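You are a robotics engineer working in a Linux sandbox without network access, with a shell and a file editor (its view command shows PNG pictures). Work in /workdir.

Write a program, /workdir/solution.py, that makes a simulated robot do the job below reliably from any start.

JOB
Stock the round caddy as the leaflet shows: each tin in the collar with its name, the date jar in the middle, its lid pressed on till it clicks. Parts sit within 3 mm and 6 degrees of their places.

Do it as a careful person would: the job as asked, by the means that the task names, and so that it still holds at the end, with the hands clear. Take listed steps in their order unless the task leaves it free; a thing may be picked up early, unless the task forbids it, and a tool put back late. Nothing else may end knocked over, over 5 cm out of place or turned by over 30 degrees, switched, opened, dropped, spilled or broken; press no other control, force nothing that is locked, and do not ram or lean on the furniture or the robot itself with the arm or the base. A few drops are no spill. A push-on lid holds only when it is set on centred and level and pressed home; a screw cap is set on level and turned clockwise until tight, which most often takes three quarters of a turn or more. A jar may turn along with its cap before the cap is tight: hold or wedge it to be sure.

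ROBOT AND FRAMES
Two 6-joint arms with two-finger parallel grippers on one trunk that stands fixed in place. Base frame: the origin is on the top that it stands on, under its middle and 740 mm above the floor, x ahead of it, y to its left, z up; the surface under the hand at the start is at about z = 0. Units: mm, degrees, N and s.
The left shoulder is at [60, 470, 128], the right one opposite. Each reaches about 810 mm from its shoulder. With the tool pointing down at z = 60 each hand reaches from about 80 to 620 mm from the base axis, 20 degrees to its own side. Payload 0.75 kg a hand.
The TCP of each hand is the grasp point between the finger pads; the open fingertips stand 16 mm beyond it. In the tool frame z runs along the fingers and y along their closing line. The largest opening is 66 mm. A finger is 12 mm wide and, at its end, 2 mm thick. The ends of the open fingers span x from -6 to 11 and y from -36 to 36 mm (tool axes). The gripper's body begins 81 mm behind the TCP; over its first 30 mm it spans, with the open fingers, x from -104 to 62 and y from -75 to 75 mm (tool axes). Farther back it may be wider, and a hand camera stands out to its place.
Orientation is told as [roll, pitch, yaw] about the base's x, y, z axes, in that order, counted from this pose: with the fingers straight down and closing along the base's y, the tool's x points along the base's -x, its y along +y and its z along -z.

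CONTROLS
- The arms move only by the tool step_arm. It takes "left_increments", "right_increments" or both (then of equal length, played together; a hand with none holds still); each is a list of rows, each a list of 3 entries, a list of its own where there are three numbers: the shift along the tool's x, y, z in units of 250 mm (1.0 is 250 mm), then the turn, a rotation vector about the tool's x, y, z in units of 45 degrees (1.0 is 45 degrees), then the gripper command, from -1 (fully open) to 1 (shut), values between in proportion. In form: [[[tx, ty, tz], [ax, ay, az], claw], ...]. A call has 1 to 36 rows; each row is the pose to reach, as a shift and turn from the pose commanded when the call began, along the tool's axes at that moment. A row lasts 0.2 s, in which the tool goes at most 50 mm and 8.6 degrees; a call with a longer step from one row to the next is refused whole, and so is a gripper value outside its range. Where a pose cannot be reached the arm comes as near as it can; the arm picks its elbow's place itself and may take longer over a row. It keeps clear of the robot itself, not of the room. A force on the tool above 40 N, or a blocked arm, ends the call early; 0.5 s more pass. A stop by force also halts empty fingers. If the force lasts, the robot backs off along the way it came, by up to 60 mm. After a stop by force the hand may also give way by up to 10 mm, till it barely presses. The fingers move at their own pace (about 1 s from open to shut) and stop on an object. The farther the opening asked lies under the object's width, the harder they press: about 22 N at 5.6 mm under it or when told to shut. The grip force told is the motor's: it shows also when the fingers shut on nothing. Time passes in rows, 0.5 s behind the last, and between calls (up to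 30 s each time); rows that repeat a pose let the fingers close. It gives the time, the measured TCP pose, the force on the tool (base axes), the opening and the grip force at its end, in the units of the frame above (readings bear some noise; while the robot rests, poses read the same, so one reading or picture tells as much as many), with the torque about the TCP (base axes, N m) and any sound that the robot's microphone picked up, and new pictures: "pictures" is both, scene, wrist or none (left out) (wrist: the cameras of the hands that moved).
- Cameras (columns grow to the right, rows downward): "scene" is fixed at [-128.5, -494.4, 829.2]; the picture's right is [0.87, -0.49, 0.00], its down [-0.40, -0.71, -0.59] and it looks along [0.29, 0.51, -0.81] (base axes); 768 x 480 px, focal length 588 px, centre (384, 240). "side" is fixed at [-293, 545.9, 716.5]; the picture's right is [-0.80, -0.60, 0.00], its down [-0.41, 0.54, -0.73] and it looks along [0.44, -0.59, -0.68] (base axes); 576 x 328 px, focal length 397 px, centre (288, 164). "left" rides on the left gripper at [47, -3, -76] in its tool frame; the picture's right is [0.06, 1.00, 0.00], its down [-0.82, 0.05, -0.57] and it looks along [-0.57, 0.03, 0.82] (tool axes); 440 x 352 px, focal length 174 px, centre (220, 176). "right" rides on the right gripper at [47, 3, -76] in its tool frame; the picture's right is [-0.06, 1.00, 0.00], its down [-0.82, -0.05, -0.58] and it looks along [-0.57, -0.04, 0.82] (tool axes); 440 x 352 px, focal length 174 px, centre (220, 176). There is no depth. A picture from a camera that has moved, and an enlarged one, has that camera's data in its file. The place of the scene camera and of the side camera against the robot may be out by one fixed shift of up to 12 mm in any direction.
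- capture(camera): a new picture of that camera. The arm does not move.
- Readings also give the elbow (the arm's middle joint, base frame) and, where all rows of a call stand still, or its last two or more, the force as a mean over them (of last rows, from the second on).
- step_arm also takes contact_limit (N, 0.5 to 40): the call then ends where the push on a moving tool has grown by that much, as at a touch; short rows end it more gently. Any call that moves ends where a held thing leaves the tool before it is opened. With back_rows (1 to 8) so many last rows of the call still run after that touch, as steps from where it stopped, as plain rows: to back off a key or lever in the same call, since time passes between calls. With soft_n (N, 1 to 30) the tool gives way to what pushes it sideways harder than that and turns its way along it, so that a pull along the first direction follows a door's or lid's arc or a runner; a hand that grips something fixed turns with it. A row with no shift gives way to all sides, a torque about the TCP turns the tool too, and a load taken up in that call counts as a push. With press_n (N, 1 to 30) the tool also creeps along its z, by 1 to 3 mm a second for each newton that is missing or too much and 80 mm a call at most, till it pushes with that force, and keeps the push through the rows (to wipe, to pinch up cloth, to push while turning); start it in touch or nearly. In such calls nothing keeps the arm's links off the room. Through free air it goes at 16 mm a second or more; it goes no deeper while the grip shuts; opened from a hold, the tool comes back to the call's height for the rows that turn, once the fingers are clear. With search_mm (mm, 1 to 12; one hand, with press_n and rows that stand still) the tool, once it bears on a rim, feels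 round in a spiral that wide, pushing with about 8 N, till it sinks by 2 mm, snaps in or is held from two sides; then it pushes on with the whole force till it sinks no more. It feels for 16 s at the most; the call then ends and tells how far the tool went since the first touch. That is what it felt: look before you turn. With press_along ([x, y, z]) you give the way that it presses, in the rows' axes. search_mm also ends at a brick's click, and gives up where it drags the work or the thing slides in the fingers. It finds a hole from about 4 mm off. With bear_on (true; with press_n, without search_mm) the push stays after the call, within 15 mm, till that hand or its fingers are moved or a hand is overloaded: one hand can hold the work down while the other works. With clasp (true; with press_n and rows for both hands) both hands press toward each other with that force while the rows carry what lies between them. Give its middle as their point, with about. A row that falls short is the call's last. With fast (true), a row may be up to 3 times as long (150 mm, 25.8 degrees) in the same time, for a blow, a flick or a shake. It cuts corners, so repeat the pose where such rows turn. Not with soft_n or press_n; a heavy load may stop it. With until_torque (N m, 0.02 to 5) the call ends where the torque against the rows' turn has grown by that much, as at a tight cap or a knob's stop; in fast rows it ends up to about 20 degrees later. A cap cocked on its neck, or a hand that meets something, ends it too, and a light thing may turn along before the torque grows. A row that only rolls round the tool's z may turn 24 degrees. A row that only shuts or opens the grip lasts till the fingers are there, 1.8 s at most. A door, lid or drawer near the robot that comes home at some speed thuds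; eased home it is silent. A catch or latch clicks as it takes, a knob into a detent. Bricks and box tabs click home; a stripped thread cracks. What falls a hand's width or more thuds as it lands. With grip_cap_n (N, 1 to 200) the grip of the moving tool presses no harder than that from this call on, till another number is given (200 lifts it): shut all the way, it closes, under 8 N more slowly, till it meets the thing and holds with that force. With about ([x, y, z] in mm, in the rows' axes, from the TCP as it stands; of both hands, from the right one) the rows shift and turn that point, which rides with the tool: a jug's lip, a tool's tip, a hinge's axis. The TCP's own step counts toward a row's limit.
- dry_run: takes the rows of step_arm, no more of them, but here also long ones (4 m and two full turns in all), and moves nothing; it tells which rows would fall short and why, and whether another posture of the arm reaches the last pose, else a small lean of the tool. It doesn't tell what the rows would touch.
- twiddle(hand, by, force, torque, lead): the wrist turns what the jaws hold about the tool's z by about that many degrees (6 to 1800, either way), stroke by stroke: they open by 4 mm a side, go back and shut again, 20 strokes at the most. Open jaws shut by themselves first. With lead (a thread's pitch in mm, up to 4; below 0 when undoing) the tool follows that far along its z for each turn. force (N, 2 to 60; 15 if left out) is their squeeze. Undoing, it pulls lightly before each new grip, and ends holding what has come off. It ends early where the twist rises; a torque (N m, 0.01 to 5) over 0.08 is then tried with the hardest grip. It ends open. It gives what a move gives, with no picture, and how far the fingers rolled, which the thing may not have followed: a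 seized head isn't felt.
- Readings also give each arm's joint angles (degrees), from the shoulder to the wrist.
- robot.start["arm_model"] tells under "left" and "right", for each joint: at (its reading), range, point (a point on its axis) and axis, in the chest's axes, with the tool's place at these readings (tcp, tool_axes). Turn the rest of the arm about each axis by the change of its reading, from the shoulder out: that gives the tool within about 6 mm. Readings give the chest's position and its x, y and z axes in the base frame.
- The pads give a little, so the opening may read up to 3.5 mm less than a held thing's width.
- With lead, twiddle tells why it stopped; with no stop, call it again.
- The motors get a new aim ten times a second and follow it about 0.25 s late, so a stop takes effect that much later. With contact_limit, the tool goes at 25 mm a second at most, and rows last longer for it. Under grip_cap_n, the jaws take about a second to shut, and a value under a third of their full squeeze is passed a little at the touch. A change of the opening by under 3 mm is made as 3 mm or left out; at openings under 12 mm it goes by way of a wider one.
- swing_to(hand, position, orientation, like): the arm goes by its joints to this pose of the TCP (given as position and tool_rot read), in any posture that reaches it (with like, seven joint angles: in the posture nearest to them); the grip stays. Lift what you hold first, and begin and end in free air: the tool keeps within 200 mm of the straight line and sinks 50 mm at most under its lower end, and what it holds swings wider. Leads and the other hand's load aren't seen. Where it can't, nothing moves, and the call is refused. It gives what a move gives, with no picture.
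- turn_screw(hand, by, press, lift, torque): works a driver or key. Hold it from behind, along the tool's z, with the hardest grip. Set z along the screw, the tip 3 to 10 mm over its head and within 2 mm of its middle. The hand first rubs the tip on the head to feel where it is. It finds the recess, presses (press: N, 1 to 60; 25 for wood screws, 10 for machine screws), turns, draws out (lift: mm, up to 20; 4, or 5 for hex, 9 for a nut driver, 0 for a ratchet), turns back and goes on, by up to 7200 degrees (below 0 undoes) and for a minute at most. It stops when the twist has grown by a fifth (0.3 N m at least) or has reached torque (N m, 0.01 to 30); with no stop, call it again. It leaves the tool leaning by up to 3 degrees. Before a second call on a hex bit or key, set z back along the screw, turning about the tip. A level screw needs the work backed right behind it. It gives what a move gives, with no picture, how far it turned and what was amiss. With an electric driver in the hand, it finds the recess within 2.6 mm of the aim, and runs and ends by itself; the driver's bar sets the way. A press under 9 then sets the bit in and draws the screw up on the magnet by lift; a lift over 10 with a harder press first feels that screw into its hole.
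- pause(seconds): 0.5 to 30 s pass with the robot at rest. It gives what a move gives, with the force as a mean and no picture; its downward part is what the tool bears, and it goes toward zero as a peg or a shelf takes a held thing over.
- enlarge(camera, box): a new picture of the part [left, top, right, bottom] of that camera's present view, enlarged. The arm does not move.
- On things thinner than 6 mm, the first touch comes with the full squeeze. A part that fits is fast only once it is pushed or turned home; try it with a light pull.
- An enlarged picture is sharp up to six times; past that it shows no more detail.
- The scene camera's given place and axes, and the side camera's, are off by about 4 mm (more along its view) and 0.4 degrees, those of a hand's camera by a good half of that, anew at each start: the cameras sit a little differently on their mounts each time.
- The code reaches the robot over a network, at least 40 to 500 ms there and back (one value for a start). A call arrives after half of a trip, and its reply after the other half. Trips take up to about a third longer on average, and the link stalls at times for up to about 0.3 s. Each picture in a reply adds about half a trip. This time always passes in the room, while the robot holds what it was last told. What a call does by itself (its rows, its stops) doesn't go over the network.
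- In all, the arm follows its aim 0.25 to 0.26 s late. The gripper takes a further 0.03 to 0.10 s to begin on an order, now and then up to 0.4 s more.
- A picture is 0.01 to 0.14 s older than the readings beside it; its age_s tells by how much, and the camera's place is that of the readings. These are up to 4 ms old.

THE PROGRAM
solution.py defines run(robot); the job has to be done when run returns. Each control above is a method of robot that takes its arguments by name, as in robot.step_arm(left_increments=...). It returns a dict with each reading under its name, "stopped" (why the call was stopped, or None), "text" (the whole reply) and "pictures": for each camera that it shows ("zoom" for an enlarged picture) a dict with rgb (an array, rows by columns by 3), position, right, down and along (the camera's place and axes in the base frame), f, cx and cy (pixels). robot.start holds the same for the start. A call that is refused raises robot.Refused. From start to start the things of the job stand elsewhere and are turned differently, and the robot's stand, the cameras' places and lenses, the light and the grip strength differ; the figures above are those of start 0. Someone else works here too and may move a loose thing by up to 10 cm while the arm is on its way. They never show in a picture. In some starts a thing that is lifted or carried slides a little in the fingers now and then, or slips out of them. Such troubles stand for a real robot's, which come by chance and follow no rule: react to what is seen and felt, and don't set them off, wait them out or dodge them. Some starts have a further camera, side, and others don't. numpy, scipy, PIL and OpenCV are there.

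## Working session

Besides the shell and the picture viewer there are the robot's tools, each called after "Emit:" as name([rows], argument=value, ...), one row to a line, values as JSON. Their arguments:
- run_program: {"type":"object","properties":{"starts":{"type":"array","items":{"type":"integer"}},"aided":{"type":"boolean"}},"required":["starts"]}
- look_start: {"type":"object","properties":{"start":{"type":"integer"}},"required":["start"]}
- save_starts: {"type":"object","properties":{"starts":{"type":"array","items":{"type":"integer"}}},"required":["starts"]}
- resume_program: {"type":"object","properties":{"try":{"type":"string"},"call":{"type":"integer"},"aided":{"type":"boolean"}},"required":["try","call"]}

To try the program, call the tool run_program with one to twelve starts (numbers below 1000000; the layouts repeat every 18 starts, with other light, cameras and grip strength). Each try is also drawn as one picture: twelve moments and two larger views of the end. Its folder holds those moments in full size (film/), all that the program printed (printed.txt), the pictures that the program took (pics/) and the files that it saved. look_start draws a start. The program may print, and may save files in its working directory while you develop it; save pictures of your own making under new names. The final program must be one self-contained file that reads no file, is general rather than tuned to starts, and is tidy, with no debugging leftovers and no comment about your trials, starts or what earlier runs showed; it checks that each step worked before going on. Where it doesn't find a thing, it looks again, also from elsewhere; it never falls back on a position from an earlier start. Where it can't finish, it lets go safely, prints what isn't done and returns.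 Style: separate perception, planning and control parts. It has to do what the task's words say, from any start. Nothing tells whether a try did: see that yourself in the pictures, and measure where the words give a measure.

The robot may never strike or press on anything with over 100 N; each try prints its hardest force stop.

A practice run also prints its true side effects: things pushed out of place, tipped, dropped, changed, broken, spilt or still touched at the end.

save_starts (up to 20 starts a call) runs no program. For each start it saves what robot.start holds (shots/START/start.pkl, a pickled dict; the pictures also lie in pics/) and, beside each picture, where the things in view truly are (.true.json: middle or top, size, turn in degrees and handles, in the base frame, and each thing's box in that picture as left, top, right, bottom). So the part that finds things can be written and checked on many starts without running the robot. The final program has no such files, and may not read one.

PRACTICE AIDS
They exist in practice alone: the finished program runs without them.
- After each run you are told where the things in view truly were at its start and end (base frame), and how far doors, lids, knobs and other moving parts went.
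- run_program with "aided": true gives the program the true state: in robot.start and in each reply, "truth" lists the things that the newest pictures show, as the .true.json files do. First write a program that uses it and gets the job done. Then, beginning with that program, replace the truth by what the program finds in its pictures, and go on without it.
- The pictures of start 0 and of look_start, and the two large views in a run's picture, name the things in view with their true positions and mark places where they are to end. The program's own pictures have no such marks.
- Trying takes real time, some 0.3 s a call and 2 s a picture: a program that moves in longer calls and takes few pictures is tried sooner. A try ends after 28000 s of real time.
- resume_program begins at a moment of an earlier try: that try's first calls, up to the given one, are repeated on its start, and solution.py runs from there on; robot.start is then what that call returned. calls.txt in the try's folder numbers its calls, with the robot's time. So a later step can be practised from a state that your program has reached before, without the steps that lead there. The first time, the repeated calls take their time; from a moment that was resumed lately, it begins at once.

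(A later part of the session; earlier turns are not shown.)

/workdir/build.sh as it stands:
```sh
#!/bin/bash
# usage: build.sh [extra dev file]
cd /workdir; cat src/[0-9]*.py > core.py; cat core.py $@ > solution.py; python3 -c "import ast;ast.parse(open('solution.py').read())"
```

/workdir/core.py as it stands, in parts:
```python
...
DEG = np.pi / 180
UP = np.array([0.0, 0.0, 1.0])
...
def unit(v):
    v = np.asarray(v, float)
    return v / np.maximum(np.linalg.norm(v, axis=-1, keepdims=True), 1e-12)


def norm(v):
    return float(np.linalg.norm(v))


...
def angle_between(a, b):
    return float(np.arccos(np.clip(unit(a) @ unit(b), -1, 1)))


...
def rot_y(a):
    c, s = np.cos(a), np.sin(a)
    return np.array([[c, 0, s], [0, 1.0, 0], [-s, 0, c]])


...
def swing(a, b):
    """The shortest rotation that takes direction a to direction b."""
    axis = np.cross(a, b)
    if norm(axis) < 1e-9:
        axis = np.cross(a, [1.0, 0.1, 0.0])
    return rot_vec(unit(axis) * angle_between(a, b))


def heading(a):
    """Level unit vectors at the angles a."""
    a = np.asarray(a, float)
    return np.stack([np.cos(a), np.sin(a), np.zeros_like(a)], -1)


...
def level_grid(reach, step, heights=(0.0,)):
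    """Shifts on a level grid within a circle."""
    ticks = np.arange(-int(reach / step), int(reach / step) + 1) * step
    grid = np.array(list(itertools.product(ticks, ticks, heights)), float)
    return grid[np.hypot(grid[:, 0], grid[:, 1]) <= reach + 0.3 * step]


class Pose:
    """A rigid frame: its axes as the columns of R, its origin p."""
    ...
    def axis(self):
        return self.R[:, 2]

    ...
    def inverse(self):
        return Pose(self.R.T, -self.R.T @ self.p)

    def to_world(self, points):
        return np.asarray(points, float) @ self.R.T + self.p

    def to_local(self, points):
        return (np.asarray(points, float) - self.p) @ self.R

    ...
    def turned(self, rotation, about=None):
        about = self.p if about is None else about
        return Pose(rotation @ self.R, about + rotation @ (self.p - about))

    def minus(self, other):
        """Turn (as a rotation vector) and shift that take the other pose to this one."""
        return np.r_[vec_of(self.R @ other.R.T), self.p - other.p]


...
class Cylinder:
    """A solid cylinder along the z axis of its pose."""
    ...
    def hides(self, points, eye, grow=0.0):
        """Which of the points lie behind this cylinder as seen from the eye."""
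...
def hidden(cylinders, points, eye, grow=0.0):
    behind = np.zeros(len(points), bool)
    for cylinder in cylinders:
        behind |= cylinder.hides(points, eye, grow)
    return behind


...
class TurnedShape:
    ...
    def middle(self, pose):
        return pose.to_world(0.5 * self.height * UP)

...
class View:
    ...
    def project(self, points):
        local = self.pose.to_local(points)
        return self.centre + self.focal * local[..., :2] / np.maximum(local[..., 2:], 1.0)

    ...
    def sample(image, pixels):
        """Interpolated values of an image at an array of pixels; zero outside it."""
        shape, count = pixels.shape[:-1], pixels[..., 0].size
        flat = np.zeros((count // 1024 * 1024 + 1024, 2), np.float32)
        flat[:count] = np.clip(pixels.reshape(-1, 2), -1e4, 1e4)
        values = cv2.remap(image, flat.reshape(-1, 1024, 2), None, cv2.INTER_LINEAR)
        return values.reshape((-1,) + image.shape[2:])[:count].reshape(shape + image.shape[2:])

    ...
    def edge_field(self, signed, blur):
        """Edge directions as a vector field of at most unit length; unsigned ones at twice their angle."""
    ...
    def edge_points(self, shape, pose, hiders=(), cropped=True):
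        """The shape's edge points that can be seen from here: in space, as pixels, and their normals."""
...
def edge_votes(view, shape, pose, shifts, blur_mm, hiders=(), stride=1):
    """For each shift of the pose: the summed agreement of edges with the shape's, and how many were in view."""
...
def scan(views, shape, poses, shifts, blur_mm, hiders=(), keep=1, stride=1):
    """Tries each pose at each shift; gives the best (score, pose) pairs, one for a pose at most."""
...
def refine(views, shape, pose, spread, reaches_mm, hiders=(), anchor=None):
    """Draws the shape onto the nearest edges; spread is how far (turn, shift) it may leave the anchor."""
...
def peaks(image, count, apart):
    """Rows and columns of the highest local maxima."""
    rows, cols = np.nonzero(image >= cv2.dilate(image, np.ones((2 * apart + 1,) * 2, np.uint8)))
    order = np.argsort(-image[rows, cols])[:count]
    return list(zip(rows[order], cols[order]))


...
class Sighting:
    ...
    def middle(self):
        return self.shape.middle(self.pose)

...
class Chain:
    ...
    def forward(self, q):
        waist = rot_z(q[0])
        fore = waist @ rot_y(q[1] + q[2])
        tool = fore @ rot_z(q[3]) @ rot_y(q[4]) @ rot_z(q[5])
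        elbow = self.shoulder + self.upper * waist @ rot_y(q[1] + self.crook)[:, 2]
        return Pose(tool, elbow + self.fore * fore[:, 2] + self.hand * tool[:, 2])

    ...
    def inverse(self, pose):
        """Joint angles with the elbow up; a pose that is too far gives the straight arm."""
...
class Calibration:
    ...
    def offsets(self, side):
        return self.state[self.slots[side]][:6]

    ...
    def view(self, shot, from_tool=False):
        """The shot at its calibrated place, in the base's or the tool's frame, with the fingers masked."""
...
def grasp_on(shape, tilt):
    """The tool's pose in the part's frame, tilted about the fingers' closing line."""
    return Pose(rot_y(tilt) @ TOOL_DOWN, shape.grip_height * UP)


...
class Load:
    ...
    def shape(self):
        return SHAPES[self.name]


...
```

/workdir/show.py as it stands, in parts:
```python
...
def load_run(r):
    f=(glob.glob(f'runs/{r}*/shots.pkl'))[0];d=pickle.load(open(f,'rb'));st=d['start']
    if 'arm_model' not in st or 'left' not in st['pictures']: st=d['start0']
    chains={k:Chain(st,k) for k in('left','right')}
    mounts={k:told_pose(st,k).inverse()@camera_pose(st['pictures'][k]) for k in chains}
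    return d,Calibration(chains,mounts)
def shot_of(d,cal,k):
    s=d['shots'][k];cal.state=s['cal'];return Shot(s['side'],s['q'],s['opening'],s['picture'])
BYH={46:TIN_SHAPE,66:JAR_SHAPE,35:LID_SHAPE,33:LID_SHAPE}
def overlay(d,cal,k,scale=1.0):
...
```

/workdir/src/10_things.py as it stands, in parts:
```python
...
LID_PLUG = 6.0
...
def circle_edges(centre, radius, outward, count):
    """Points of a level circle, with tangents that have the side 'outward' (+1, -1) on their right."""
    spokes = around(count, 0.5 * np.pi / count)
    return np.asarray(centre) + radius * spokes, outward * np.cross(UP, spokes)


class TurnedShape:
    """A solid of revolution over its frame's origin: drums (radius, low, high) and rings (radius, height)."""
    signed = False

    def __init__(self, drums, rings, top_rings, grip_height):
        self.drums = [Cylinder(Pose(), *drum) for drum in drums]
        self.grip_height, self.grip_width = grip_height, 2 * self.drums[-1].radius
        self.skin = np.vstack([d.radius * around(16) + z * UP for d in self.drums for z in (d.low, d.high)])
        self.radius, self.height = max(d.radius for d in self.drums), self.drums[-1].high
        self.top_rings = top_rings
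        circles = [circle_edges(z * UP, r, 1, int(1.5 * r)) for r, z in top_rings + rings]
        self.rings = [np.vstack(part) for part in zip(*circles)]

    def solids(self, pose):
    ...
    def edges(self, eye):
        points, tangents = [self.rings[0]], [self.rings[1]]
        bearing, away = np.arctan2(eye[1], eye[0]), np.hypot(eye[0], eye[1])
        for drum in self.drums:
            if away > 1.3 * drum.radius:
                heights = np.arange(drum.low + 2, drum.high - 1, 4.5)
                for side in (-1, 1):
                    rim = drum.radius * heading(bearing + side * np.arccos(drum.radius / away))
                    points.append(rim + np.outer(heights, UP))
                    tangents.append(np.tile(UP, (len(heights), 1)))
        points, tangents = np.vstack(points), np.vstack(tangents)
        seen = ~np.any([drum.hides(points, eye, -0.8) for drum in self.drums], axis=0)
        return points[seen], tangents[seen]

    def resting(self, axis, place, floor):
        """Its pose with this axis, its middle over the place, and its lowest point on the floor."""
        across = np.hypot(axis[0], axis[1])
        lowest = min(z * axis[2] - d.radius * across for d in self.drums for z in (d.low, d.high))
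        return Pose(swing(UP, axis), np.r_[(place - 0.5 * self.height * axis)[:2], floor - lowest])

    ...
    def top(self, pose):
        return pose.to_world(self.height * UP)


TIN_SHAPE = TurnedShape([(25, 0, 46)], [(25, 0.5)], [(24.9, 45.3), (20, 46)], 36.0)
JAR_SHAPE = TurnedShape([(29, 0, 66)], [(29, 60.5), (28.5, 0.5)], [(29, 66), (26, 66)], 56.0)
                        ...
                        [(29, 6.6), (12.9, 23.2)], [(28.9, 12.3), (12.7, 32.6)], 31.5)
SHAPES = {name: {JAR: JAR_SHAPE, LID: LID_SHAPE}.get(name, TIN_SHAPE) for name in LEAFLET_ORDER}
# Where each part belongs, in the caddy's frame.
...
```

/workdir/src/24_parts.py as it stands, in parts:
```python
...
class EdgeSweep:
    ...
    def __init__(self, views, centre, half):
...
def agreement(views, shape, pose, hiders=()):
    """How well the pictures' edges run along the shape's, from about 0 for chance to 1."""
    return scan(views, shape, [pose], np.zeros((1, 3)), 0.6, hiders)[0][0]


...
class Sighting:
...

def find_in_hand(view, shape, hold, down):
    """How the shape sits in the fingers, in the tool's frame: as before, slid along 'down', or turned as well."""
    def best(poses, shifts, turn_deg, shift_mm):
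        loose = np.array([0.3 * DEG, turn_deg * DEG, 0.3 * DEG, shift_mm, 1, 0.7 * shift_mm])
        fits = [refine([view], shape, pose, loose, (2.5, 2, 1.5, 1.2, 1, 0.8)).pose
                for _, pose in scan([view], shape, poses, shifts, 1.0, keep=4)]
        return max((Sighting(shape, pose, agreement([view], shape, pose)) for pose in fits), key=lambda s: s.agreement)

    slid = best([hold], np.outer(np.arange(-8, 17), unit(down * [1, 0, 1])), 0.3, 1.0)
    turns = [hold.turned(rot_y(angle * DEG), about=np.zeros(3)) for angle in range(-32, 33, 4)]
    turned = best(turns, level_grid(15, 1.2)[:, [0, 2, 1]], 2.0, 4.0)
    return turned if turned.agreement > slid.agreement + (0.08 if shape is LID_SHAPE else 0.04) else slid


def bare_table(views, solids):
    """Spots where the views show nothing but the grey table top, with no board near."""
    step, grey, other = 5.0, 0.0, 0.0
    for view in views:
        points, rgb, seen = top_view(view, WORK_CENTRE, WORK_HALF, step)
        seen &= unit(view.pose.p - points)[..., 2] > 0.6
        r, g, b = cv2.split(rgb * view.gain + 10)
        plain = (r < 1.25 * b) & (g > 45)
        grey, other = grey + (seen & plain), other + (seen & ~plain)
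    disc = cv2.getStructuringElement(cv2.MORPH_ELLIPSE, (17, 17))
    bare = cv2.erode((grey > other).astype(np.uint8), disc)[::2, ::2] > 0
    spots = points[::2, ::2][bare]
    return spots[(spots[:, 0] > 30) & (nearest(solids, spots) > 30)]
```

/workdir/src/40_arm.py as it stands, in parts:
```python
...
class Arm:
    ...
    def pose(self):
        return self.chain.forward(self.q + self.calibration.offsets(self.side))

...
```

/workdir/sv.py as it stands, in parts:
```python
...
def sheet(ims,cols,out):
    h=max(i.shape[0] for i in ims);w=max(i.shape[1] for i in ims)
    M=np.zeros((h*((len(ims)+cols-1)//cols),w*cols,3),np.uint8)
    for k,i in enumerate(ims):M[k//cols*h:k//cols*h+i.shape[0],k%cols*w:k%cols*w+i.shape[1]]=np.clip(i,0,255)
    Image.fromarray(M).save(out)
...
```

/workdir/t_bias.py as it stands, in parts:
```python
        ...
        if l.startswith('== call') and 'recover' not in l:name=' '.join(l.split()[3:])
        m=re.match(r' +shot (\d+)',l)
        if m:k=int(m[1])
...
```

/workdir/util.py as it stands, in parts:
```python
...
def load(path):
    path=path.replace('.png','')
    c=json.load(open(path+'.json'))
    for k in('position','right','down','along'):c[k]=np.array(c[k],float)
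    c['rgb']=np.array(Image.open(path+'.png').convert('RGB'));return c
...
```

```bash
cd /workdir; python3 -c "
import numpy as np
np.set_printoptions(precision=1,suppress=True,linewidth=200)
R=np.load('v/bias.npy');print(R[(np.hypot(R[:,4],R[:,5])>1.6)|(R[:,7]>2)])"; grep -h lowered runs/021*/log.txt | sed 's/.*\[//;s/\]//' | awk '{if($3>6)printf "(%s %s) ",$1,$2}'; echo; awk '/== call.*date jar$/{p=1} /== call.*lid/{p=0} p' runs/021_start42/log.txt | cut -c1-140 | grep -v route
```

```text
[[ 39.  105.   46.   16.8   3.   -0.4   4.    7.    4.2   1. ]
 [ 41.  107.   46.   -0.5  -5.6   0.2  -2.4   7.    8.7   1. ]
 [ 44.   52.   66.  -18.6   3.5   0.1   0.4   2.    3.5   0. ]
 [ 46.   33.   66.   16.4  16.1  -1.8  20.1  26.   -0.9   0. ]
 [ 47.   85.   46.   17.2   3.3   0.5   3.9   7.    4.8   0. ]]
(-0.1 0.4) (0.4 0.5) (0.5 -0.5) (0.4 1.2) (0.6 1.2) (0.3 -0.6) (1.1 1.4) (0.6 -1.) (-2.7 -2.2) (0.4 -0.7) (0.4 -0.3) (0.8 -2.4) (-0.1 -1.7) (1.4 1.9) (2.8 4.1) (-0.7 2.5) (2.4 5.7) (1.8 2.2) (2.5 2.8) (1. -0.9) (0.8 -0.8) (0.6 0.9) (0.1 -0.6) (-0.2 -1.) 
== call 63 date jar
  plan date jar right 0.1 tilt 0 final from [ 437.1 -274.3    7.3] 18
      shot 28 right t=195 [ 477.1 -272.3  128.5] open 65.9 true ([444.0, -276.0, 40.0], -102.0, 20)
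        confirmed date jar [ 432.7 -274.6    4.2] 19
      MISS [-0.1  1.1  8.5]
          straight [ 462.3 -273.    89.1] err [ 0.1 -1.1 -8.5] [-0.4  0.9  0. ] F [3.8, 1.9, -2.0]
          straight [ 462.3 -273.    89.1] err [-0.2 -1.3 -5.3] [-0.4  0.9  0. ] F [-6.4, -2.8, -5.8]
          straight [ 462.3 -273.    89.1] err [ 0.3 -0.7 -3.6] [-0.2  0.6  0.1] F [-7.3, -3.5, -5.9]
          straight [ 462.3 -273.    89.1] err [ 1.1 -0.3 -1. ] [0.  0.2 0.1] F [0.0, 0.8, -3.7]
      shot 29 right t=205 [ 463.6 -273.3   88.3] open 65.9 true ([444.0, -276.0, 40.0], -102.0, 20)
        confirmed date jar [ 432.8 -274.1    5.7] 20
          straight [ 451.7 -273.4   58.4] err [ 1.3 -0.5 -0.1] [-0.  -0.3 -0.2] F [2.5, 1.4, -3.2]
          straight [ 453.2 -273.8   76.6] err [2.6 0.7 0.5] [ 0.1 -0.3  0.2] F [15.0, 6.1, 0.2]
      shot 30 right t=213 [ 455.7 -273.1   77.1] open 56.5 true ([447.0, -276.0, 59.0], -101.0, 19)
        in hand 0.59 [ 1.6 -0.  56.2] [-0.4 -0.1]
      shot 31 right t=221 [307.9   3.1 107.3] open 56.5 true ([306.0, -1.0, 87.0], -35.0, 1)
        in hand 0.59 [ 1.6  0.  56.2] [-0.3 -0.1]
        caddy 0.78 n=315 [ 0.   0.2 -0.1] [ 0.1 -0.  -0. ] at [306.3   3.1] 0.3
          straight [306.8   4.5  94.1] err [-0.5  0.7  0.5] [ 0.3  0.  -0. ] F [1.0, 3.1, -1.9]
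          straight [306.8   4.5  94.1] err [0.1 0.7 1.7] [ 0.1 -0.   0. ] F [2.8, 7.4, 1.3]
          straight [306.8   4.5  94.1] err [0.1 0.3 1.9] [ 0.   0.  -0.1] F [-8.0, -13.4, -5.8]
          straight [306.8   4.5  94.1] err [0.1 0.4 0.1] [ 0.1 -0.   0. ] F [-0.6, -1.5, -3.1]
      shot 32 right t=230 [307.    4.9  94.4] open 56.5 true ([306.0, 0.0, 74.0], -35.0, 1)
        in hand 0.58 [ 1.7  0.1 56.2] [-0.2 -0.2]
        caddy 0.76 n=306 [-0.1  0.  -0.1] [-0.1  0.   0. ] at [306.1   3.2] 0.4
          straight [306.6   4.7  74.1] err [0.2 0.1 1.5] [ 0.  -0.2  0. ] F [6.2, 13.8, 2.3]
   lowered [ 0.4  0.1 -0.5]
          straight [307.1   4.9 117.7] err [ 0.3  0.1 -0.5] [ 0.1 -0.   0.1] F [-0.3, -1.9, -3.0]
      shot 33 right t=240 [307.4   5.  117.3] open 63.7 true ([306.0, 1.0, 53.0], -34.0, 0)
        caddy 0.76 n=447 [ 0.1 -0.  -0.2] [-0.1  0.  -0. ] at [306.2   3.2] 0.4
   SEAT True 0.62 [0.5 0.2 1.6] 1.4
```

```bash
cd /workdir; awk '/== call.*date jar$/{p=1} /== call.*lid/{p=0} p' runs/021_start46/log.txt | cut -c1-130 | grep -v -E "route|caddy"; grep -B7 -A9 "shot 105" runs/021_start39/log.txt | cut -c1-130| grep -v -E "route|caddy"; python3 - <<'E'
from show import *
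ims=[]
for r,k in(('021_start46',31),('021_start46',33),('021_start39',105),('021_start41',107),('021_start42',39),('021_start43',40)):
    d,cal=load_run(r);ims.append(overlay(d,cal,k,1.8)[130:470,220:580])
sheet(ims,3,'v/a.png')
E
```

```text
== call 62 date jar
  plan date jar right 1.6 tilt 10 final from [ 457.4 -183.5    9.9] 0
      shot 28 right t=193 [ 448.5 -191.7  139.1] open 65.9 true ([459.0, -182.0, 43.0], 100.0, 0)
        confirmed date jar [ 458.7 -182.8    8.3] 0
          straight [ 454.  -186.4   97.7] err [-0.7 -0.8 -0.8] [-0.   0.1 -0. ] F [-2.2, -2.1, -0.8]
      shot 29 right t=197 [ 453.5 -187.1   97. ] open 65.9 true ([459.0, -182.0, 43.0], 100.0, 0)
        confirmed date jar [ 459.2 -183.     7.8] 0
          straight [ 459.2 -183.    63.8] err [ 0.1 -0.2  0.9] [ 0.1 -0.   0.1] F [-3.6, -2.3, -0.7]
          straight [ 459.2 -183.1   82.8] err [-1.6 -0.8 -7.5] [-0.4  0.7  0.1] F [2.1, 0.4, -5.8]
      shot 30 right t=206 [ 457.7 -183.8   75.4] open 56.4 true ([458.0, -183.0, 54.0], 101.0, 1)
        in hand 0.47 [-25.    0.1  65.5] [16.5  0. ]
      shot 31 right t=216 [362.1  38.2 119.6] open 56.4 true ([362.0, 50.0, 101.0], -24.0, 27)
        in hand 0.45 [-25.1   0.1  65.8] [16.5  0. ]
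          straight [363.2  37.6 108.5] err [ 0.2 -0.1  2.6] [ 0.2 -0.1  0.2] F [-3.0, -4.4, -3.3]
          straight [363.2  37.6 108.5] err [0.3 0.1 2.3] [ 0.2 -0.1 -0.1] F [0.3, -0.2, -1.1]
          straight [363.2  37.6 108.5] err [ 0.6 -0.   2.7] [ 0.1 -0.1 -0.2] F [0.2, 0.3, -0.3]
          straight [363.2  37.6 108.5] err [ 0.4  0.1 -0.7] [ 0.2 -0.1 -0.3] F [-0.6, -0.4, -1.4]
      shot 32 right t=225 [363.6  37.7 107.9] open 56.4 true ([364.0, 49.0, 90.0], -24.0, 27)
        in hand 0.44 [-25.4   0.8  66.9] [16.5  0.1]
          straight [362.2  37.7 109.3] err [0.8 1.5 3. ] [ 0.4 -0.2 -0. ] F [6.6, 10.6, 3.1]
          straight [362.2  37.7 109.3] err [-0.4 -0.  -2. ] [-0.  -0.  -0.1] F [-5.0, -6.5, -5.1]
          straight [362.2  37.7 109.3] err [-0.1  0.8  1.3] [-0.   0.1  0. ] F [11.1, 15.3, 3.7]
          straight [362.2  37.7 109.3] err [ 0.4  0.1 -2.6] [-0.1  0.1 -0.1] F [2.8, 5.8, -3.1]
      shot 33 right t=233 [362.7  37.6 106.8] open 56.4 true ([363.0, 49.0, 89.0], -25.0, 26)
        in hand 0.45 [-25.2   1.3  66.3] [16.5  0.1]
          straight [361.9  37.7  88.9] err [ 1.1 -0.5  1.1] [ 0.  -0.  -0.1] F [4.8, 6.6, 1.1]
   lowered [ 1.1 -0.5 -0.9]
          straight [362.8  37.4 132.1] err [0.1 1.1 1.6] [ 0.2 -0.1 -0.1] F [11.2, 17.6, 6.0]
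      shot 34 right t=243 [362.6  38.1 132.6] open 64.4 true ([364.0, 33.0, 53.0], -21.0, 0)
   SEAT True 0.66 [-0.1  0.   2.2] 0.6
      shot 104 left t=877 [305.5  90.6  86.2] open 48.5 true ([297.0, 91.0, 74.0], 90.0, 1)
        in hand 0.69 [-12.5   0.4  37.4] [16.7  0.1]
          straight [304.6  91.   77. ] err [-1.1 -0.  -1. ] [0.1 0.1 0.1] F [2.3, -4.0, -1.8]
          straight [304.6  91.   77. ] err [-0.7 -0.4 -0.8] [-0.2 -0.1  0.1] F [0.0, 0.9, -2.1]
          straight [304.6  91.   77. ] err [-0.1  0.1 -0.1] [-0.  -0.2  0.1] F [-2.0, 4.3, -3.4]
      shot 105 left t=885 [304.6  91.   77. ] open 48.5 true ([296.0, 93.0, 65.0], 90.0, 7)
        in hand 0.68 [-12.4   0.6  37.4] [16.7  0.1]
          straight [304.5  90.8  57.1] err [-0.5 -2.9  6.2] [-0.8 -0.4 -0. ] F [4.5, -9.6, 5.8]
   lowered [-0.2 -3.4  4.2]
          straight [303.9  87.9 105.3] err [-0.8  0.8 -2. ] [ 0.3 -0.  -0.1] F [1.9, -3.1, 0.1]
      shot 106 left t=896 [302.9  88.5 103.3] open 55.5 true ([296.0, 89.0, 43.0], 92.0, 0)
   SEAT True 0.75 [-0.1 -0.4  0.6] 0.6
== call 348 walnut
```

View /workdir/v/a.png

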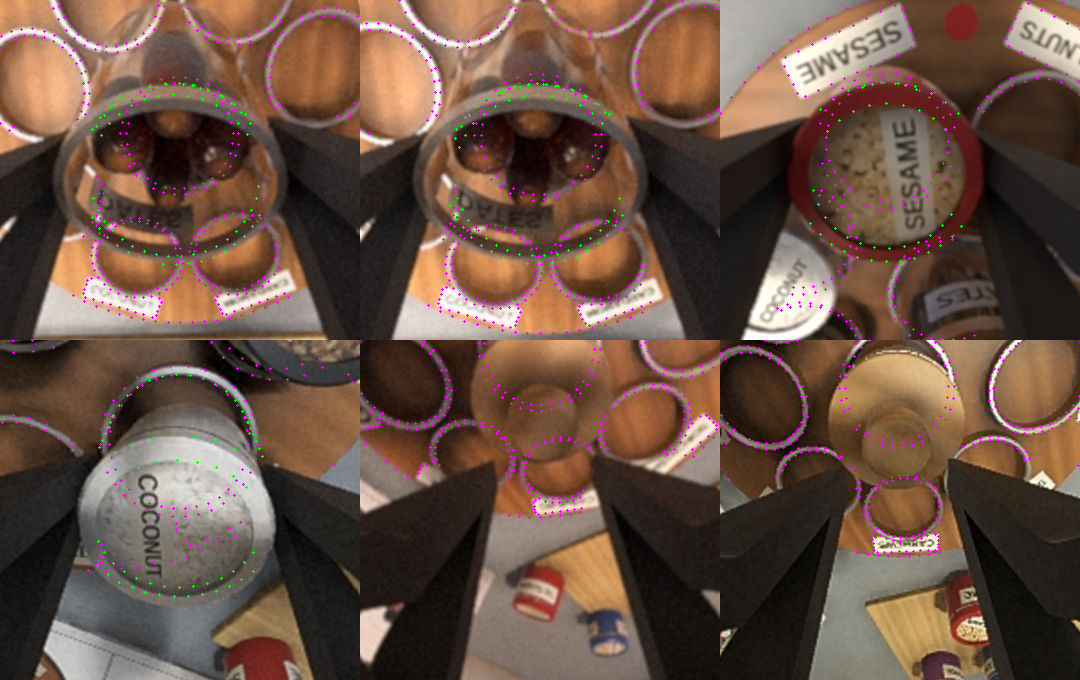

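```bash
cd /workdir; cat > t_rings.py <<'E'
# mean edge agreement of single rings (r,z), over in-hand and near views with trusted fits
from show import *
import os,collections
def things(t):return t['things'] if isinstance(t,dict) else t
acc=collections.defaultdict(list)
for r in sorted(glob.glob('runs/021*')):
    d,cal=load_run(r[5:]);cnt=collections.Counter()
    for kind,k,h,R,p in d['events']:
        if kind=='caddy' or k<28:continue
        sh=shot_of(d,cal,k);tool=cal.chains[sh.side].forward(sh.q+cal.offsets(sh.side));part=tool@Pose(R,p) if kind=='hand' else Pose(R,p)
        sp=BYH[h];mid=sp.middle(part)
        T=min((t for t in things(d['shots'][k]['truth']) if t['size'][0]<60 and abs(t['size'][2]-h)<3),key=lambda t:norm(t['centre']-mid),default=None)
        if T is None or abs(T['tilt']-part.lean/DEG)>2 or norm(T['centre']-mid)>9 or norm(tool.p-mid)>75:continue
        cnt[T['name'],kind]+=1
        if cnt[T['name'],kind]>(1 if h==46 else 2):continue
        v=cal.view(sh);eye=part.to_local(v.pose.p);b=np.arctan2(eye[1],eye[0]);F=v.edge_field(False,.5)
        rs=np.arange(4,33,.4);zs=np.arange(-4,h+4,.4);out=[]
        for a0 in(0,180):
            a=b+(a0+np.linspace(-75,75,24))*DEG;sp_=heading(a);tan=np.cross(UP,sp_)
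            P=rs[None,:,None,None]*sp_+zs[:,None,None,None]*UP
            px=v.project(part.to_world(P));al=unit(v.project(part.to_world(P+.1*tan))-px);n=np.stack([-al[...,1],al[...,0]],-1)
            n2=np.stack([n[...,0]**2-n[...,1]**2,2*n[...,0]*n[...,1]],-1)
            out.append(((v.sample(F,px)*n2).sum((2,3)),v.sample(v.free,px).sum(2).astype(float)))
        acc[h].append(out)
ims=[]
for h,o in acc.items():
    o=np.array(o);m=o[:,:,0].sum(0)/(o[:,:,1].sum(0)+1);print(h,len(o))
    for half in(0,1):
        im=cv2.applyColorMap(np.uint8(np.clip(m[half][::-1]*300,0,255)),cv2.COLORMAP_INFERNO)[...,::-1];im=cv2.resize(im,None,fx=3,fy=3,interpolation=cv2.INTER_NEAREST).copy()
        sp=BYH[h]
        for q in np.unique(np.c_[np.hypot(*sp.rings[0][:,:2].T),sp.rings[0][:,2]].round(2),axis=0):cv2.circle(im,(int((q[0]-4)*7.5+1),int(im.shape[0]-(q[1]+4)*7.5-1)),3,(0,255,0),1)
        ims.append(im)
        print('  ','near far'.split()[half],[('%.1f'%(4+.4*c),'%.1f'%(-4+.4*r_),'%.2f'%m[half][r_,c]) for r_,c in peaks(m[half],7,3)])
sheet(ims,6,'v/a.png')
E
python3 t_rings.py | tr -d "'"
```

```text
66 33
   near [(26.4, 65.6, 0.85), (28.8, 66.0, 0.84), (28.8, 60.8, 0.75), (29.2, 2.4, 0.68), (28.8, 0.8, 0.68), (29.6, 8.8, 0.63), (29.2, 41.6, 0.42)]
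   far [(26.4, 65.6, 0.91), (29.6, 64.8, 0.85), (27.2, 60.4, 0.75), (22.4, 48.4, 0.26), (11.2, 69.6, 0.22), (28.4, 42.0, 0.20), (8.8, 16.0, 0.17)]
33 38
   near [(28.8, 6.8, 0.79), (13.2, 24.0, 0.78), (28.8, 12.0, 0.72), (10.8, 17.6, 0.54), (12.8, 32.8, 0.34), (13.2, 36.4, 0.31), (15.2, 20.0, 0.28)]
   far [(12.4, 33.2, 0.84), (29.2, 11.6, 0.56), (30.0, 20.0, 0.35), (31.6, 18.0, 0.35), (20.8, 36.8, 0.17), (30.8, 31.2, 0.15), (26.8, 34.8, 0.15)]
46 176
   near [(20.0, 46.0, 0.88), (24.8, 44.8, 0.87), (24.8, 37.6, 0.84), (25.2, 2.0, 0.77), (25.6, 17.6, 0.67), (4.0, 8.4, 0.12), (8.0, 30.0, 0.11)]
   far [(24.8, 45.2, 0.95), (20.0, 46.4, 0.90), (21.2, 43.2, 0.88), (4.0, 36.4, 0.13), (13.2, 42.4, 0.11), (5.6, 30.4, 0.11), (32.4, 49.6, 0.10)]
```

View /workdir/v/a.png

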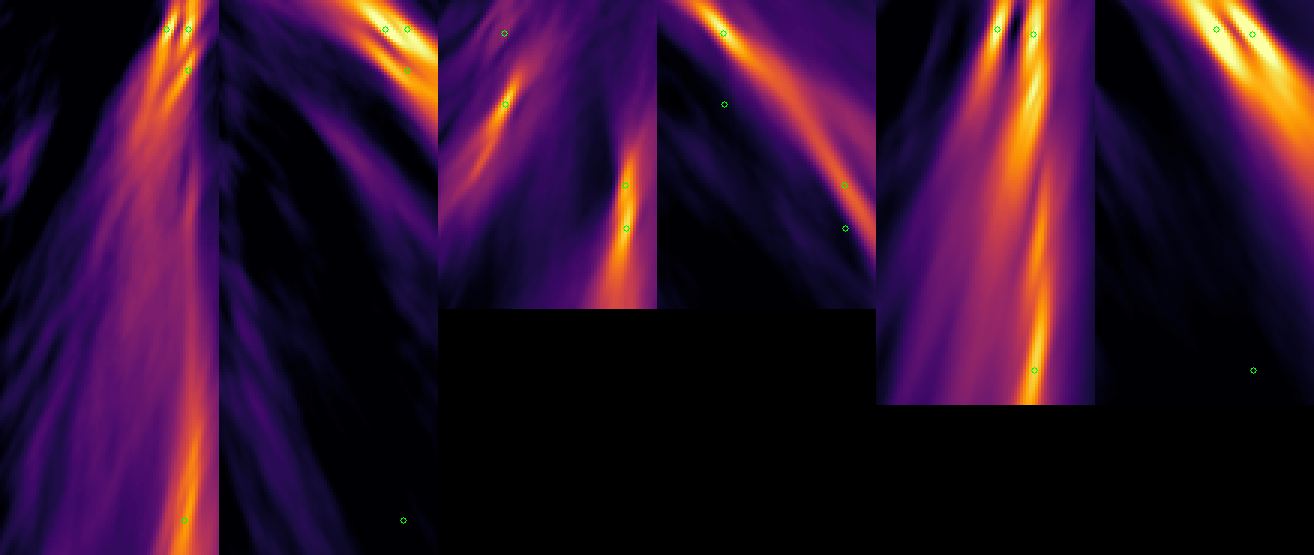

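```bash
cd /workdir; python3 - <<'E'
def sub(f,a,b,n=1):
    s=open(f).read();assert s.count(a)>=1,(f,a);open(f,'w').write(s.replace(a,b) if n==0 else s.replace(a,b,n))
f='src/10_things.py'
sub(f,'''    """A solid of revolution over its frame's origin: drums (radius, low, high) and rings (radius, height)."""''',
'''    """A solid of revolution over its frame's origin, made of drums (radius, low, high).

    Rings (radius, height) are the edges that show on its top, on its side and inside its mouth.
    """''')
sub(f,'def __init__(self, drums, rings, top_rings, grip_height):','def __init__(self, drums, top_rings, side_rings, inner_rings, grip_height):')
sub(f,'''        circles = [circle_edges(z * UP, r, 1, int(1.5 * r)) for r, z in top_rings + rings]
        self.rings = [np.vstack(part) for part in zip(*circles)]
''','''        self.outer, self.inner = ([circle_edges(z * UP, r, 1, int(1.5 * r)) for r, z in rings]
                                  for rings in (top_rings + side_rings, inner_rings))
''')
sub(f,"points, tangents = [self.rings[0]], [self.rings[1]]","points, tangents = map(list, zip(*self.outer))")
sub(f,'''        seen = ~np.any([drum.hides(points, eye, -0.8) for drum in self.drums], axis=0)
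        return points[seen], tangents[seen]
''','''        seen = ~hidden(self.drums, points, eye, -0.8)
        points, tangents = points[seen], tangents[seen]
        for ring, along in self.inner:
            sight_line = unit(eye - ring)
            seen = ((sight_line * unit(ring * [1, 1, 0])).sum(1) < -0.3) & (sight_line[:, 2] > 0.25)
            points, tangents = np.vstack([points, ring[seen]]), np.vstack([tangents, along[seen]])
        return points, tangents
''')
s=open(f).read();a=s.index('TIN_SHAPE = ');b=s.index('SHAPES = {')
s=s[:a]+'''TIN_SHAPE = TurnedShape([(25, 0, 46)], [(24.9, 45.2), (20, 46)], [(24.9, 37.6), (25, 0.8)], [(20, 44.2)], 36.0)
JAR_SHAPE = TurnedShape([(29, 0, 66)], [(29, 65.7), (26.3, 65.8)], [(28.9, 60.7), (28.8, 0.8)], [(26.3, 61)], 56.0)
LID_SHAPE = TurnedShape([(25, 0, LID_PLUG), (29, LID_PLUG, 12.5), (8.2, 12.5, 23), (12.9, 23, 33)],
                        [(28.9, 12.1), (12.7, 32.8)], [(28.9, 6.7), (13, 23.6)], [], 31.5)
'''+s[b:]
open(f,'w').write(s)
f='src/24_parts.py'
s=open(f).read();a=s.index('def find_in_hand(');b=s.index('def bare_table(')
s=s[:a]+'''def find_in_hand(view, shape, holds, down):
    """How the shape sits in the fingers, in the tool's frame.

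    It likeliest sits as in one of the earlier holds or has slid from there along 'down'; a turn about
    the pads has to show the more clearly the larger it is.
    """
    def fitted(poses, shifts, turn_deg, shift_mm):
        loose = np.array([0.3 * DEG, turn_deg * DEG, 0.3 * DEG, shift_mm, 1, 0.7 * shift_mm])
        return [refine([view], shape, pose, loose, (2.5, 2, 1.5, 1.2, 1, 0.8)).pose
                for _, pose in scan([view], shape, poses, shifts, 1.0, keep=6)]

    def strangeness(pose, hold):
        shift = hold.to_world(shape.grip_height * UP) - pose.to_world(shape.grip_height * UP)
        turn = angle_between(pose.axis, hold.axis) / DEG
        return 0.012 * min(turn, 2) + 0.002 * turn + 0.004 * norm(np.cross(shift, down)) + 0.001 * norm(shift)

    turns = [holds[-1].turned(rot_y(angle * DEG), about=np.zeros(3)) for angle in range(-32, 33, 4)]
    poses = (fitted(holds, np.outer(np.arange(-8, 17), unit(down * [1, 0, 1])), 0.3, 1.2)
             + fitted(turns, level_grid(15, 1.2)[:, [0, 2, 1]], 2.0, 4.0))
    doubt = 2.0 if shape is LID_SHAPE else 1.0
    return max((Sighting(shape, pose, agreement([view], shape, pose)) for pose in poses),
               key=lambda found: found.agreement - doubt * min(strangeness(found.pose, hold) for hold in holds))


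'''+s[b:]
open(f,'w').write(s)
E
./build.sh; cat > t_hand3.py <<'E'
from show import *
import os,re,collections
def things(t):return t['things'] if isinstance(t,dict) else t
A=collections.defaultdict(list)
for r in sorted(glob.glob('runs/'+sys.argv[1]+'*')):
    if not os.path.exists(r+'/shots.pkl'):continue
    d,cal=load_run(r[5:]);o=[];holds=None
    for l in open(r+'/log.txt'):
        m=re.match(r'  plan (.*) (left|right) \S+ tilt (\S+)',l)
        if m:name=m[1];sp=SHAPES[name];holds=[grasp_on(sp,-float(m[3])*DEG).inverse()]
        m=re.match(r' +shot (\d+)',l)
        if m:k=int(m[1])
        if 'in hand' in l:
            sh=shot_of(d,cal,k);tool=cal.chains[sh.side].forward(sh.q+cal.offsets(sh.side))
            f=find_in_hand(cal.view(sh,True),sp,[holds[0],holds[-1]][:len(holds)],-UP@tool.R);e=f.pose.minus(holds[-1]);holds.append(f.pose)
            T={t['name'].replace(' tin',''):t for t in things(d['shots'][k]['truth'])}.get(name)
            if not T:continue
            err=(tool@f.pose).lean/DEG-T['tilt'];A[sp.height].append((f.agreement,err))
            if abs(err)>3 or abs(e[1])>2.5*DEG:o.append('%d/%d:%.2f turn %.0f err %.0f'%(k,sp.height,f.agreement,e[1]/DEG,err))
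    print(r[9:],'; '.join(o))
for h,a in A.items():a=np.array(a);print(h,len(a),np.percentile(a[:,0],[0,5,50]),a[:,1].std())
E
python3 t_hand3.py 021
```

```text
start36 69/46:0.59 turn 3 err -0; 75/46:0.57 turn -3 err 3; 77/46:0.58 turn 0 err 3
start37 73/46:0.60 turn 3 err 0
start38 117/46:0.55 turn 0 err 3; 118/46:0.59 turn 4 err 0
start39 104/46:0.70 turn -7 err 6; 105/46:0.70 turn 0 err -7
start40 
start41 31/66:0.55 turn -4 err 0; 83/46:0.58 turn 3 err -1; 87/46:0.56 turn -3 err 3; 88/46:0.51 turn -0 err 3; 89/46:0.54 turn 4 err 0; 100/46:0.39 turn 0 err -6; 101/46:0.39 turn -0 err -5; 102/46:0.37 turn -0 err -7; 103/46:0.43 turn -5 err -1; 104/46:0.52 turn 5 err 2; 105/46:0.45 turn 1 err -7; 106/46:0.41 turn -0 err -6; 107/46:0.44 turn 3 err -4; 108/46:0.55 turn -15 err -0
start42 76/46:0.55 turn 5 err 5; 77/46:0.57 turn -0 err 4; 78/46:0.57 turn 0 err 4
start43 
start44 40/66:0.57 turn 5 err -1; 51/66:0.58 turn 4 err -0
start45 70/46:0.59 turn 3 err -0; 77/46:0.58 turn 6 err 6; 78/46:0.58 turn 0 err 6; 79/46:0.57 turn 0 err 6; 80/46:0.57 turn -0 err 6; 81/46:0.56 turn -6 err 0
start46 106/46:0.56 turn -3 err -1
start47 85/46:0.61 turn -5 err -7
66 80 [0.44 0.51 0.58] 0.5861538847262387
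33 44 [0.37 0.42 0.49] 0.42471297244545814
46 423 [0.37 0.53 0.62] 1.277805165033649
```

```bash
cd /workdir; cat > t_hand4.py <<'E'
from show import *
import re
ims=[]
for r,ks in(('021_start42',[76]),('021_start45',[77]),('021_start39',[104]),('021_start41',[100,106]),('021_start47',[85])):
    d,cal=load_run(r)
    for l in open(f'runs/{r}/log.txt'):
        m=re.match(r'  plan (.*) (left|right) \S+ tilt (\S+)',l)
        if m:name=m[1];sp=SHAPES[name];holds=[grasp_on(sp,-float(m[3])*DEG).inverse()]
        m=re.match(r' +shot (\d+)',l)
        if m:k=int(m[1]);sl=l
        if 'in hand' in l:
            sh=shot_of(d,cal,k);tool=cal.chains[sh.side].forward(sh.q+cal.offsets(sh.side));v=cal.view(sh,True)
            f=find_in_hand(v,sp,[holds[0],holds[-1]][:len(holds)],-UP@tool.R);holds.append(f.pose)
            if k in ks:
                print(r,k,name,f.pose.p,holds[0].p,sl[-40:-1])
                im=cv2.resize(v.rgb,None,fx=3.2,fy=3.2,interpolation=cv2.INTER_CUBIC)
                for q in (v.edge_points(sp,f.pose)[1]+.5)*3.2-.5:cv2.circle(im,(int(round(q[0])),int(round(q[1]))),1,(0,255,0),-1)
                ims.append(im[300:760,490:930])
sheet(ims,3,'v/a.png')
E
python3 t_hand4.py
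```

```text
021_start42 76 coconut [-7.47  0.27 34.86] [-12.31   0.    33.83] 6 true ([128.0, 337.0, 40.0], -37.0, 0)
021_start45 77 coconut [-8.   -0.14 33.22] [-12.31   0.    33.83]  true ([272.0, -76.0, 69.0], -115.0, 0)
021_start39 104 sesame [-12.27   0.52  37.07] [-6.25  0.   35.45] 8.5 true ([297.0, 91.0, 74.0], 90.0, 1)
021_start41 100 coconut [-3.65  0.95 37.22] [ 0.  0. 36.] 7 true ([203.0, 372.0, 43.0], -33.0, 7)
021_start41 106 coconut [ 0.3   0.01 33.89] [ 0.  0. 36.] .4 true ([374.0, 129.0, 56.0], 36.0, 7)
021_start47 85 cardamom [-12.89  -0.27  34.91] [-6.25  0.   35.45]  true ([333.0, -76.0, 65.0], -167.0, 7)
```

View /workdir/v/a.png

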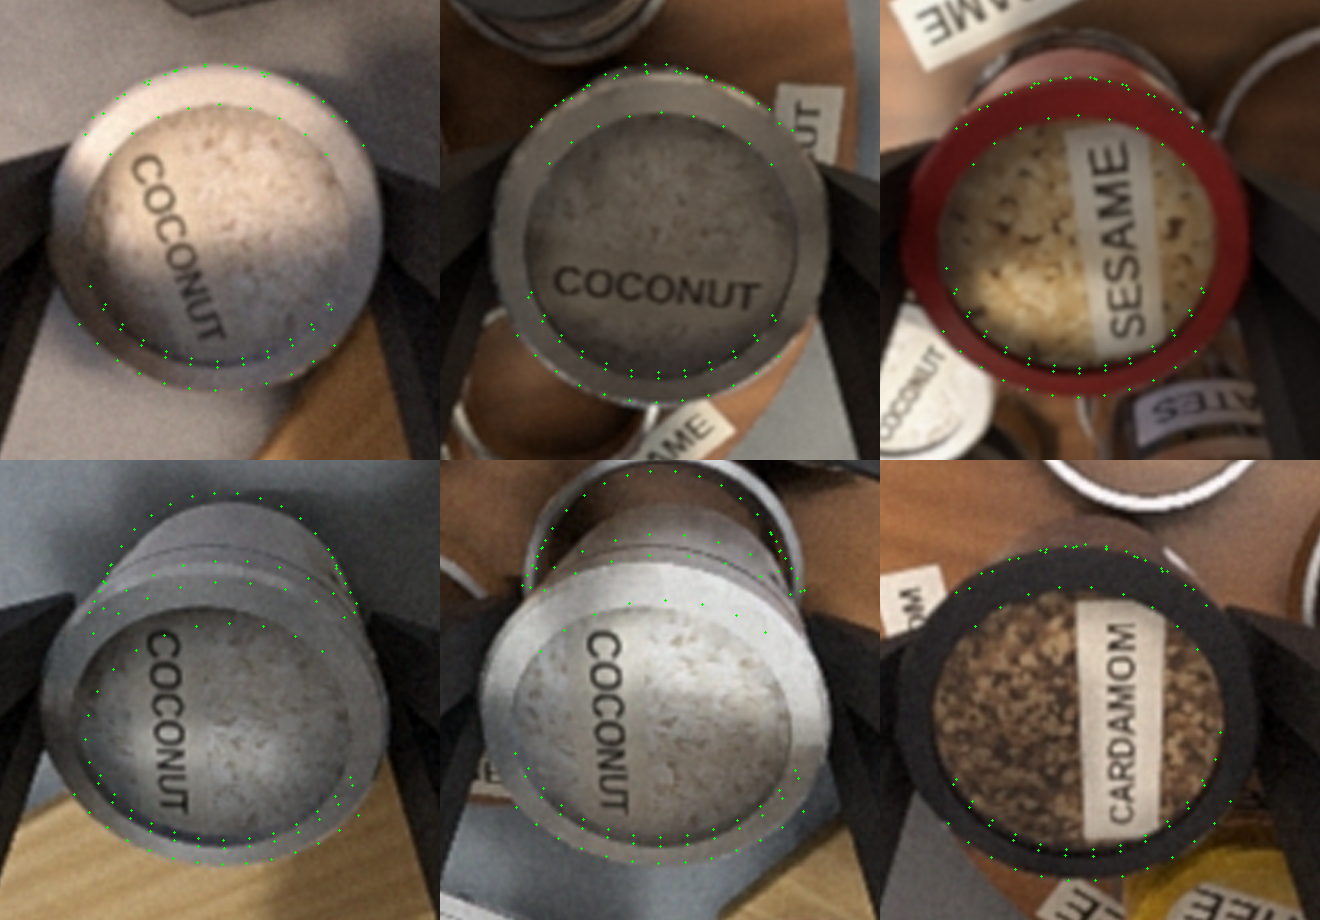

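```bash
cd /workdir; python3 - <<'E'
def sub(f,a,b,n=1):
    s=open(f).read();assert s.count(a)>=1,(f,a);open(f,'w').write(s.replace(a,b) if n==0 else s.replace(a,b,n))
f='src/10_things.py'
s=open(f).read();a=s.index('        self.outer, self.inner');b=s.index('    def resting(')
s=s[:a]+'''        rings = [(circle_edges(z * UP, r, 1, int(1.5 * r)), wall)
                 for wall, group in ((0, top_rings), (1, side_rings), (-1, inner_rings)) for r, z in group]
        self.points, self.tangents = (np.vstack([ring[k] for ring, _ in rings]) for k in (0, 1))
        self.walls = np.concatenate([np.full(len(ring[0]), wall) for ring, wall in rings])

    def solids(self, pose):
        return [Cylinder(pose, d.radius, d.low, d.high) for d in self.drums]

    def edges(self, eye):
        """The rings' points and the drums' outlines, except where they are hidden or run together."""
        sight = unit(eye - self.points)
        facing = self.walls * (sight * unit(self.points * [1, 1, 0])).sum(1)
        apart = (self.walls == 0) | (facing * np.minimum(self.height - self.points[:, 2], 15) > 0.9) | (sight[:, 2] < 0)
        points, tangents, inner = [self.points[apart]], [self.tangents[apart]], self.walls[apart] < 0
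        bearing, away = np.arctan2(eye[1], eye[0]), np.hypot(eye[0], eye[1])
        for drum in self.drums:
            if away > 1.3 * drum.radius:
                heights = np.arange(drum.low + 2, drum.high - 1, 4.5)
                for side in (-1, 1):
                    rim = drum.radius * heading(bearing + side * np.arccos(drum.radius / away))
                    points.append(rim + np.outer(heights, UP))
                    tangents.append(np.tile(UP, (len(heights), 1)))
        points, tangents = np.vstack(points), np.vstack(tangents)
        seen = ~hidden(self.drums, points, eye, -0.8)
        seen[np.nonzero(inner)[0]] = sight[apart][inner, 2] > 0.25
        return points[seen], tangents[seen]

'''+s[b:]
open(f,'w').write(s)
E
./build.sh; cat > t_hand5.py <<'E'
from show import *
import os,re,collections
def things(t):return t['things'] if isinstance(t,dict) else t
angs=np.arange(-15,16,3);out=[]
for r in sorted(glob.glob('runs/021*')):
    d,cal=load_run(r[5:]);ev={k:Pose(R,p) for kind,k,h,R,p in d['events'] if kind=='hand'};n=0
    for l in open(r+'/log.txt'):
        m=re.match(r'  plan (.*) (left|right) \S+ tilt (\S+)',l)
        if m:name=m[1];sp=SHAPES[name];n=0
        m=re.match(r' +shot (\d+)',l)
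        if m:k=int(m[1])
        if 'in hand' in l:
            T={t['name'].replace(' tin',''):t for t in things(d['shots'][k]['truth'])}.get(name)
            if not T or T['tilt']>0 or n>1:continue
            n+=1;sh=shot_of(d,cal,k);tool=cal.chains[sh.side].forward(sh.q+cal.offsets(sh.side));v=cal.view(sh,True)
            part=tool@ev[k];hold=tool.inverse()@part.turned(swing(part.axis,UP),about=sp.top(part));sc=[]
            for a in angs:
                h=hold.turned(rot_y(a*DEG),about=sp.top(hold))
                st=scan([v],sp,[h],level_grid(7,1.0)[:,[0,2,1]],1.0)[0][1]
                f=refine([v],sp,st,np.array([.1*DEG,.1*DEG,.1*DEG,3,1,3]),(1.5,1.2,1,.8))
                votes,seen,_=edge_votes(v,sp,f.pose,np.zeros((1,3)),.6)
                sc.append((agreement([v],sp,f.pose),votes[0],seen[0],f.support,f.count))
            out.append((sp.height,np.arcsin(hold.axis[0])/DEG,np.array(sc,float)))
pickle.dump(out,open('v/prof.pkl','wb'))
E
python3 t_hand5.py; cat > t_hand6.py <<'E'
import pickle,numpy as np
np.set_printoptions(precision=3,suppress=True,linewidth=200)
out=pickle.load(open('v/prof.pkl','rb'));angs=np.arange(-15,16,3)
S={'agree':lambda s:s[:,0],'sumv':lambda s:(s[:,1]-.3*s[:,2])/100,'supp':lambda s:s[:,3],'sums':lambda s:(s[:,3]-.4)*s[:,4]/100,'both':lambda s:(s[:,1]-.3*s[:,2]+(s[:,3]-.4)*s[:,4])/200,'both2':lambda s:(s[:,1]-.45*s[:,2]+(s[:,3]-.55)*s[:,4])/200}
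for h,lo,hi in((46,-50,5),(46,5,50),(66,-50,50),(33,-50,50)):
    print(h,lo,hi)
    for n,f in S.items():
        P=np.array([f(s)-f(s)[5] for hh,t,s in out if hh==h and lo<t<=hi]);b=np.abs(angs[P.argmax(1)])
        far=P[:,np.abs(angs)>=6].max(1)
        print('  %6s n=%d'%(n,len(P)),'argmax>=6: %d'%(b>=6).sum(),'drop@6,9 %.3f %.3f'%(-P[:,[3,7]].mean(),-P[:,[2,8]].mean()),'false gains',np.sort(far)[-3:])
E
python3 t_hand6.py
```

```text
46 -50 5
   agree n=149 argmax>=6: 2 drop@6,9 0.080 0.105 false gains [0.    0.001 0.009]
    sumv n=149 argmax>=6: 0 drop@6,9 0.094 0.124 false gains [-0.019 -0.014 -0.014]
    supp n=149 argmax>=6: 5 drop@6,9 0.185 0.213 false gains [0.008 0.009 0.027]
    sums n=149 argmax>=6: 1 drop@6,9 0.157 0.182 false gains [-0.013 -0.008  0.012]
    both n=149 argmax>=6: 0 drop@6,9 0.125 0.153 false gains [-0.05  -0.05  -0.041]
   both2 n=149 argmax>=6: 0 drop@6,9 0.126 0.154 false gains [-0.05  -0.049 -0.04 ]
46 5 50
   agree n=16 argmax>=6: 0 drop@6,9 0.051 0.093 false gains [-0.005 -0.005  0.076]
    sumv n=16 argmax>=6: 3 drop@6,9 0.041 0.076 false gains [0.032 0.032 0.098]
    supp n=16 argmax>=6: 3 drop@6,9 0.080 0.119 false gains [0.074 0.123 0.154]
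    sums n=16 argmax>=6: 4 drop@6,9 0.053 0.077 false gains [0.034 0.049 0.071]
    both n=16 argmax>=6: 3 drop@6,9 0.047 0.076 false gains [0.02  0.024 0.05 ]
   both2 n=16 argmax>=6: 1 drop@6,9 0.049 0.079 false gains [0.005 0.018 0.023]
66 -50 50
   agree n=20 argmax>=6: 0 drop@6,9 0.101 0.132 false gains [-0.026 -0.022 -0.013]
    sumv n=20 argmax>=6: 0 drop@6,9 0.152 0.215 false gains [-0.066 -0.062 -0.039]
    supp n=20 argmax>=6: 1 drop@6,9 0.221 0.252 false gains [-0.074 -0.043  0.02 ]
    sums n=20 argmax>=6: 1 drop@6,9 0.245 0.285 false gains [-0.075 -0.037  0.036]
    both n=20 argmax>=6: 0 drop@6,9 0.199 0.250 false gains [-0.104 -0.091 -0.045]
   both2 n=20 argmax>=6: 0 drop@6,9 0.202 0.246 false gains [-0.112 -0.101 -0.054]
33 -50 50
   agree n=21 argmax>=6: 2 drop@6,9 0.044 0.068 false gains [-0.004  0.004  0.047]
    sumv n=21 argmax>=6: 3 drop@6,9 0.034 0.053 false gains [0.003 0.008 0.025]
    supp n=21 argmax>=6: 2 drop@6,9 0.133 0.161 false gains [-0.012  0.021  0.031]
    sums n=21 argmax>=6: 1 drop@6,9 0.072 0.087 false gains [-0.003 -0.002  0.003]
    both n=21 argmax>=6: 0 drop@6,9 0.053 0.070 false gains [-0.021 -0.008 -0.003]
   both2 n=21 argmax>=6: 0 drop@6,9 0.052 0.069 false gains [-0.016 -0.008 -0.005]
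```

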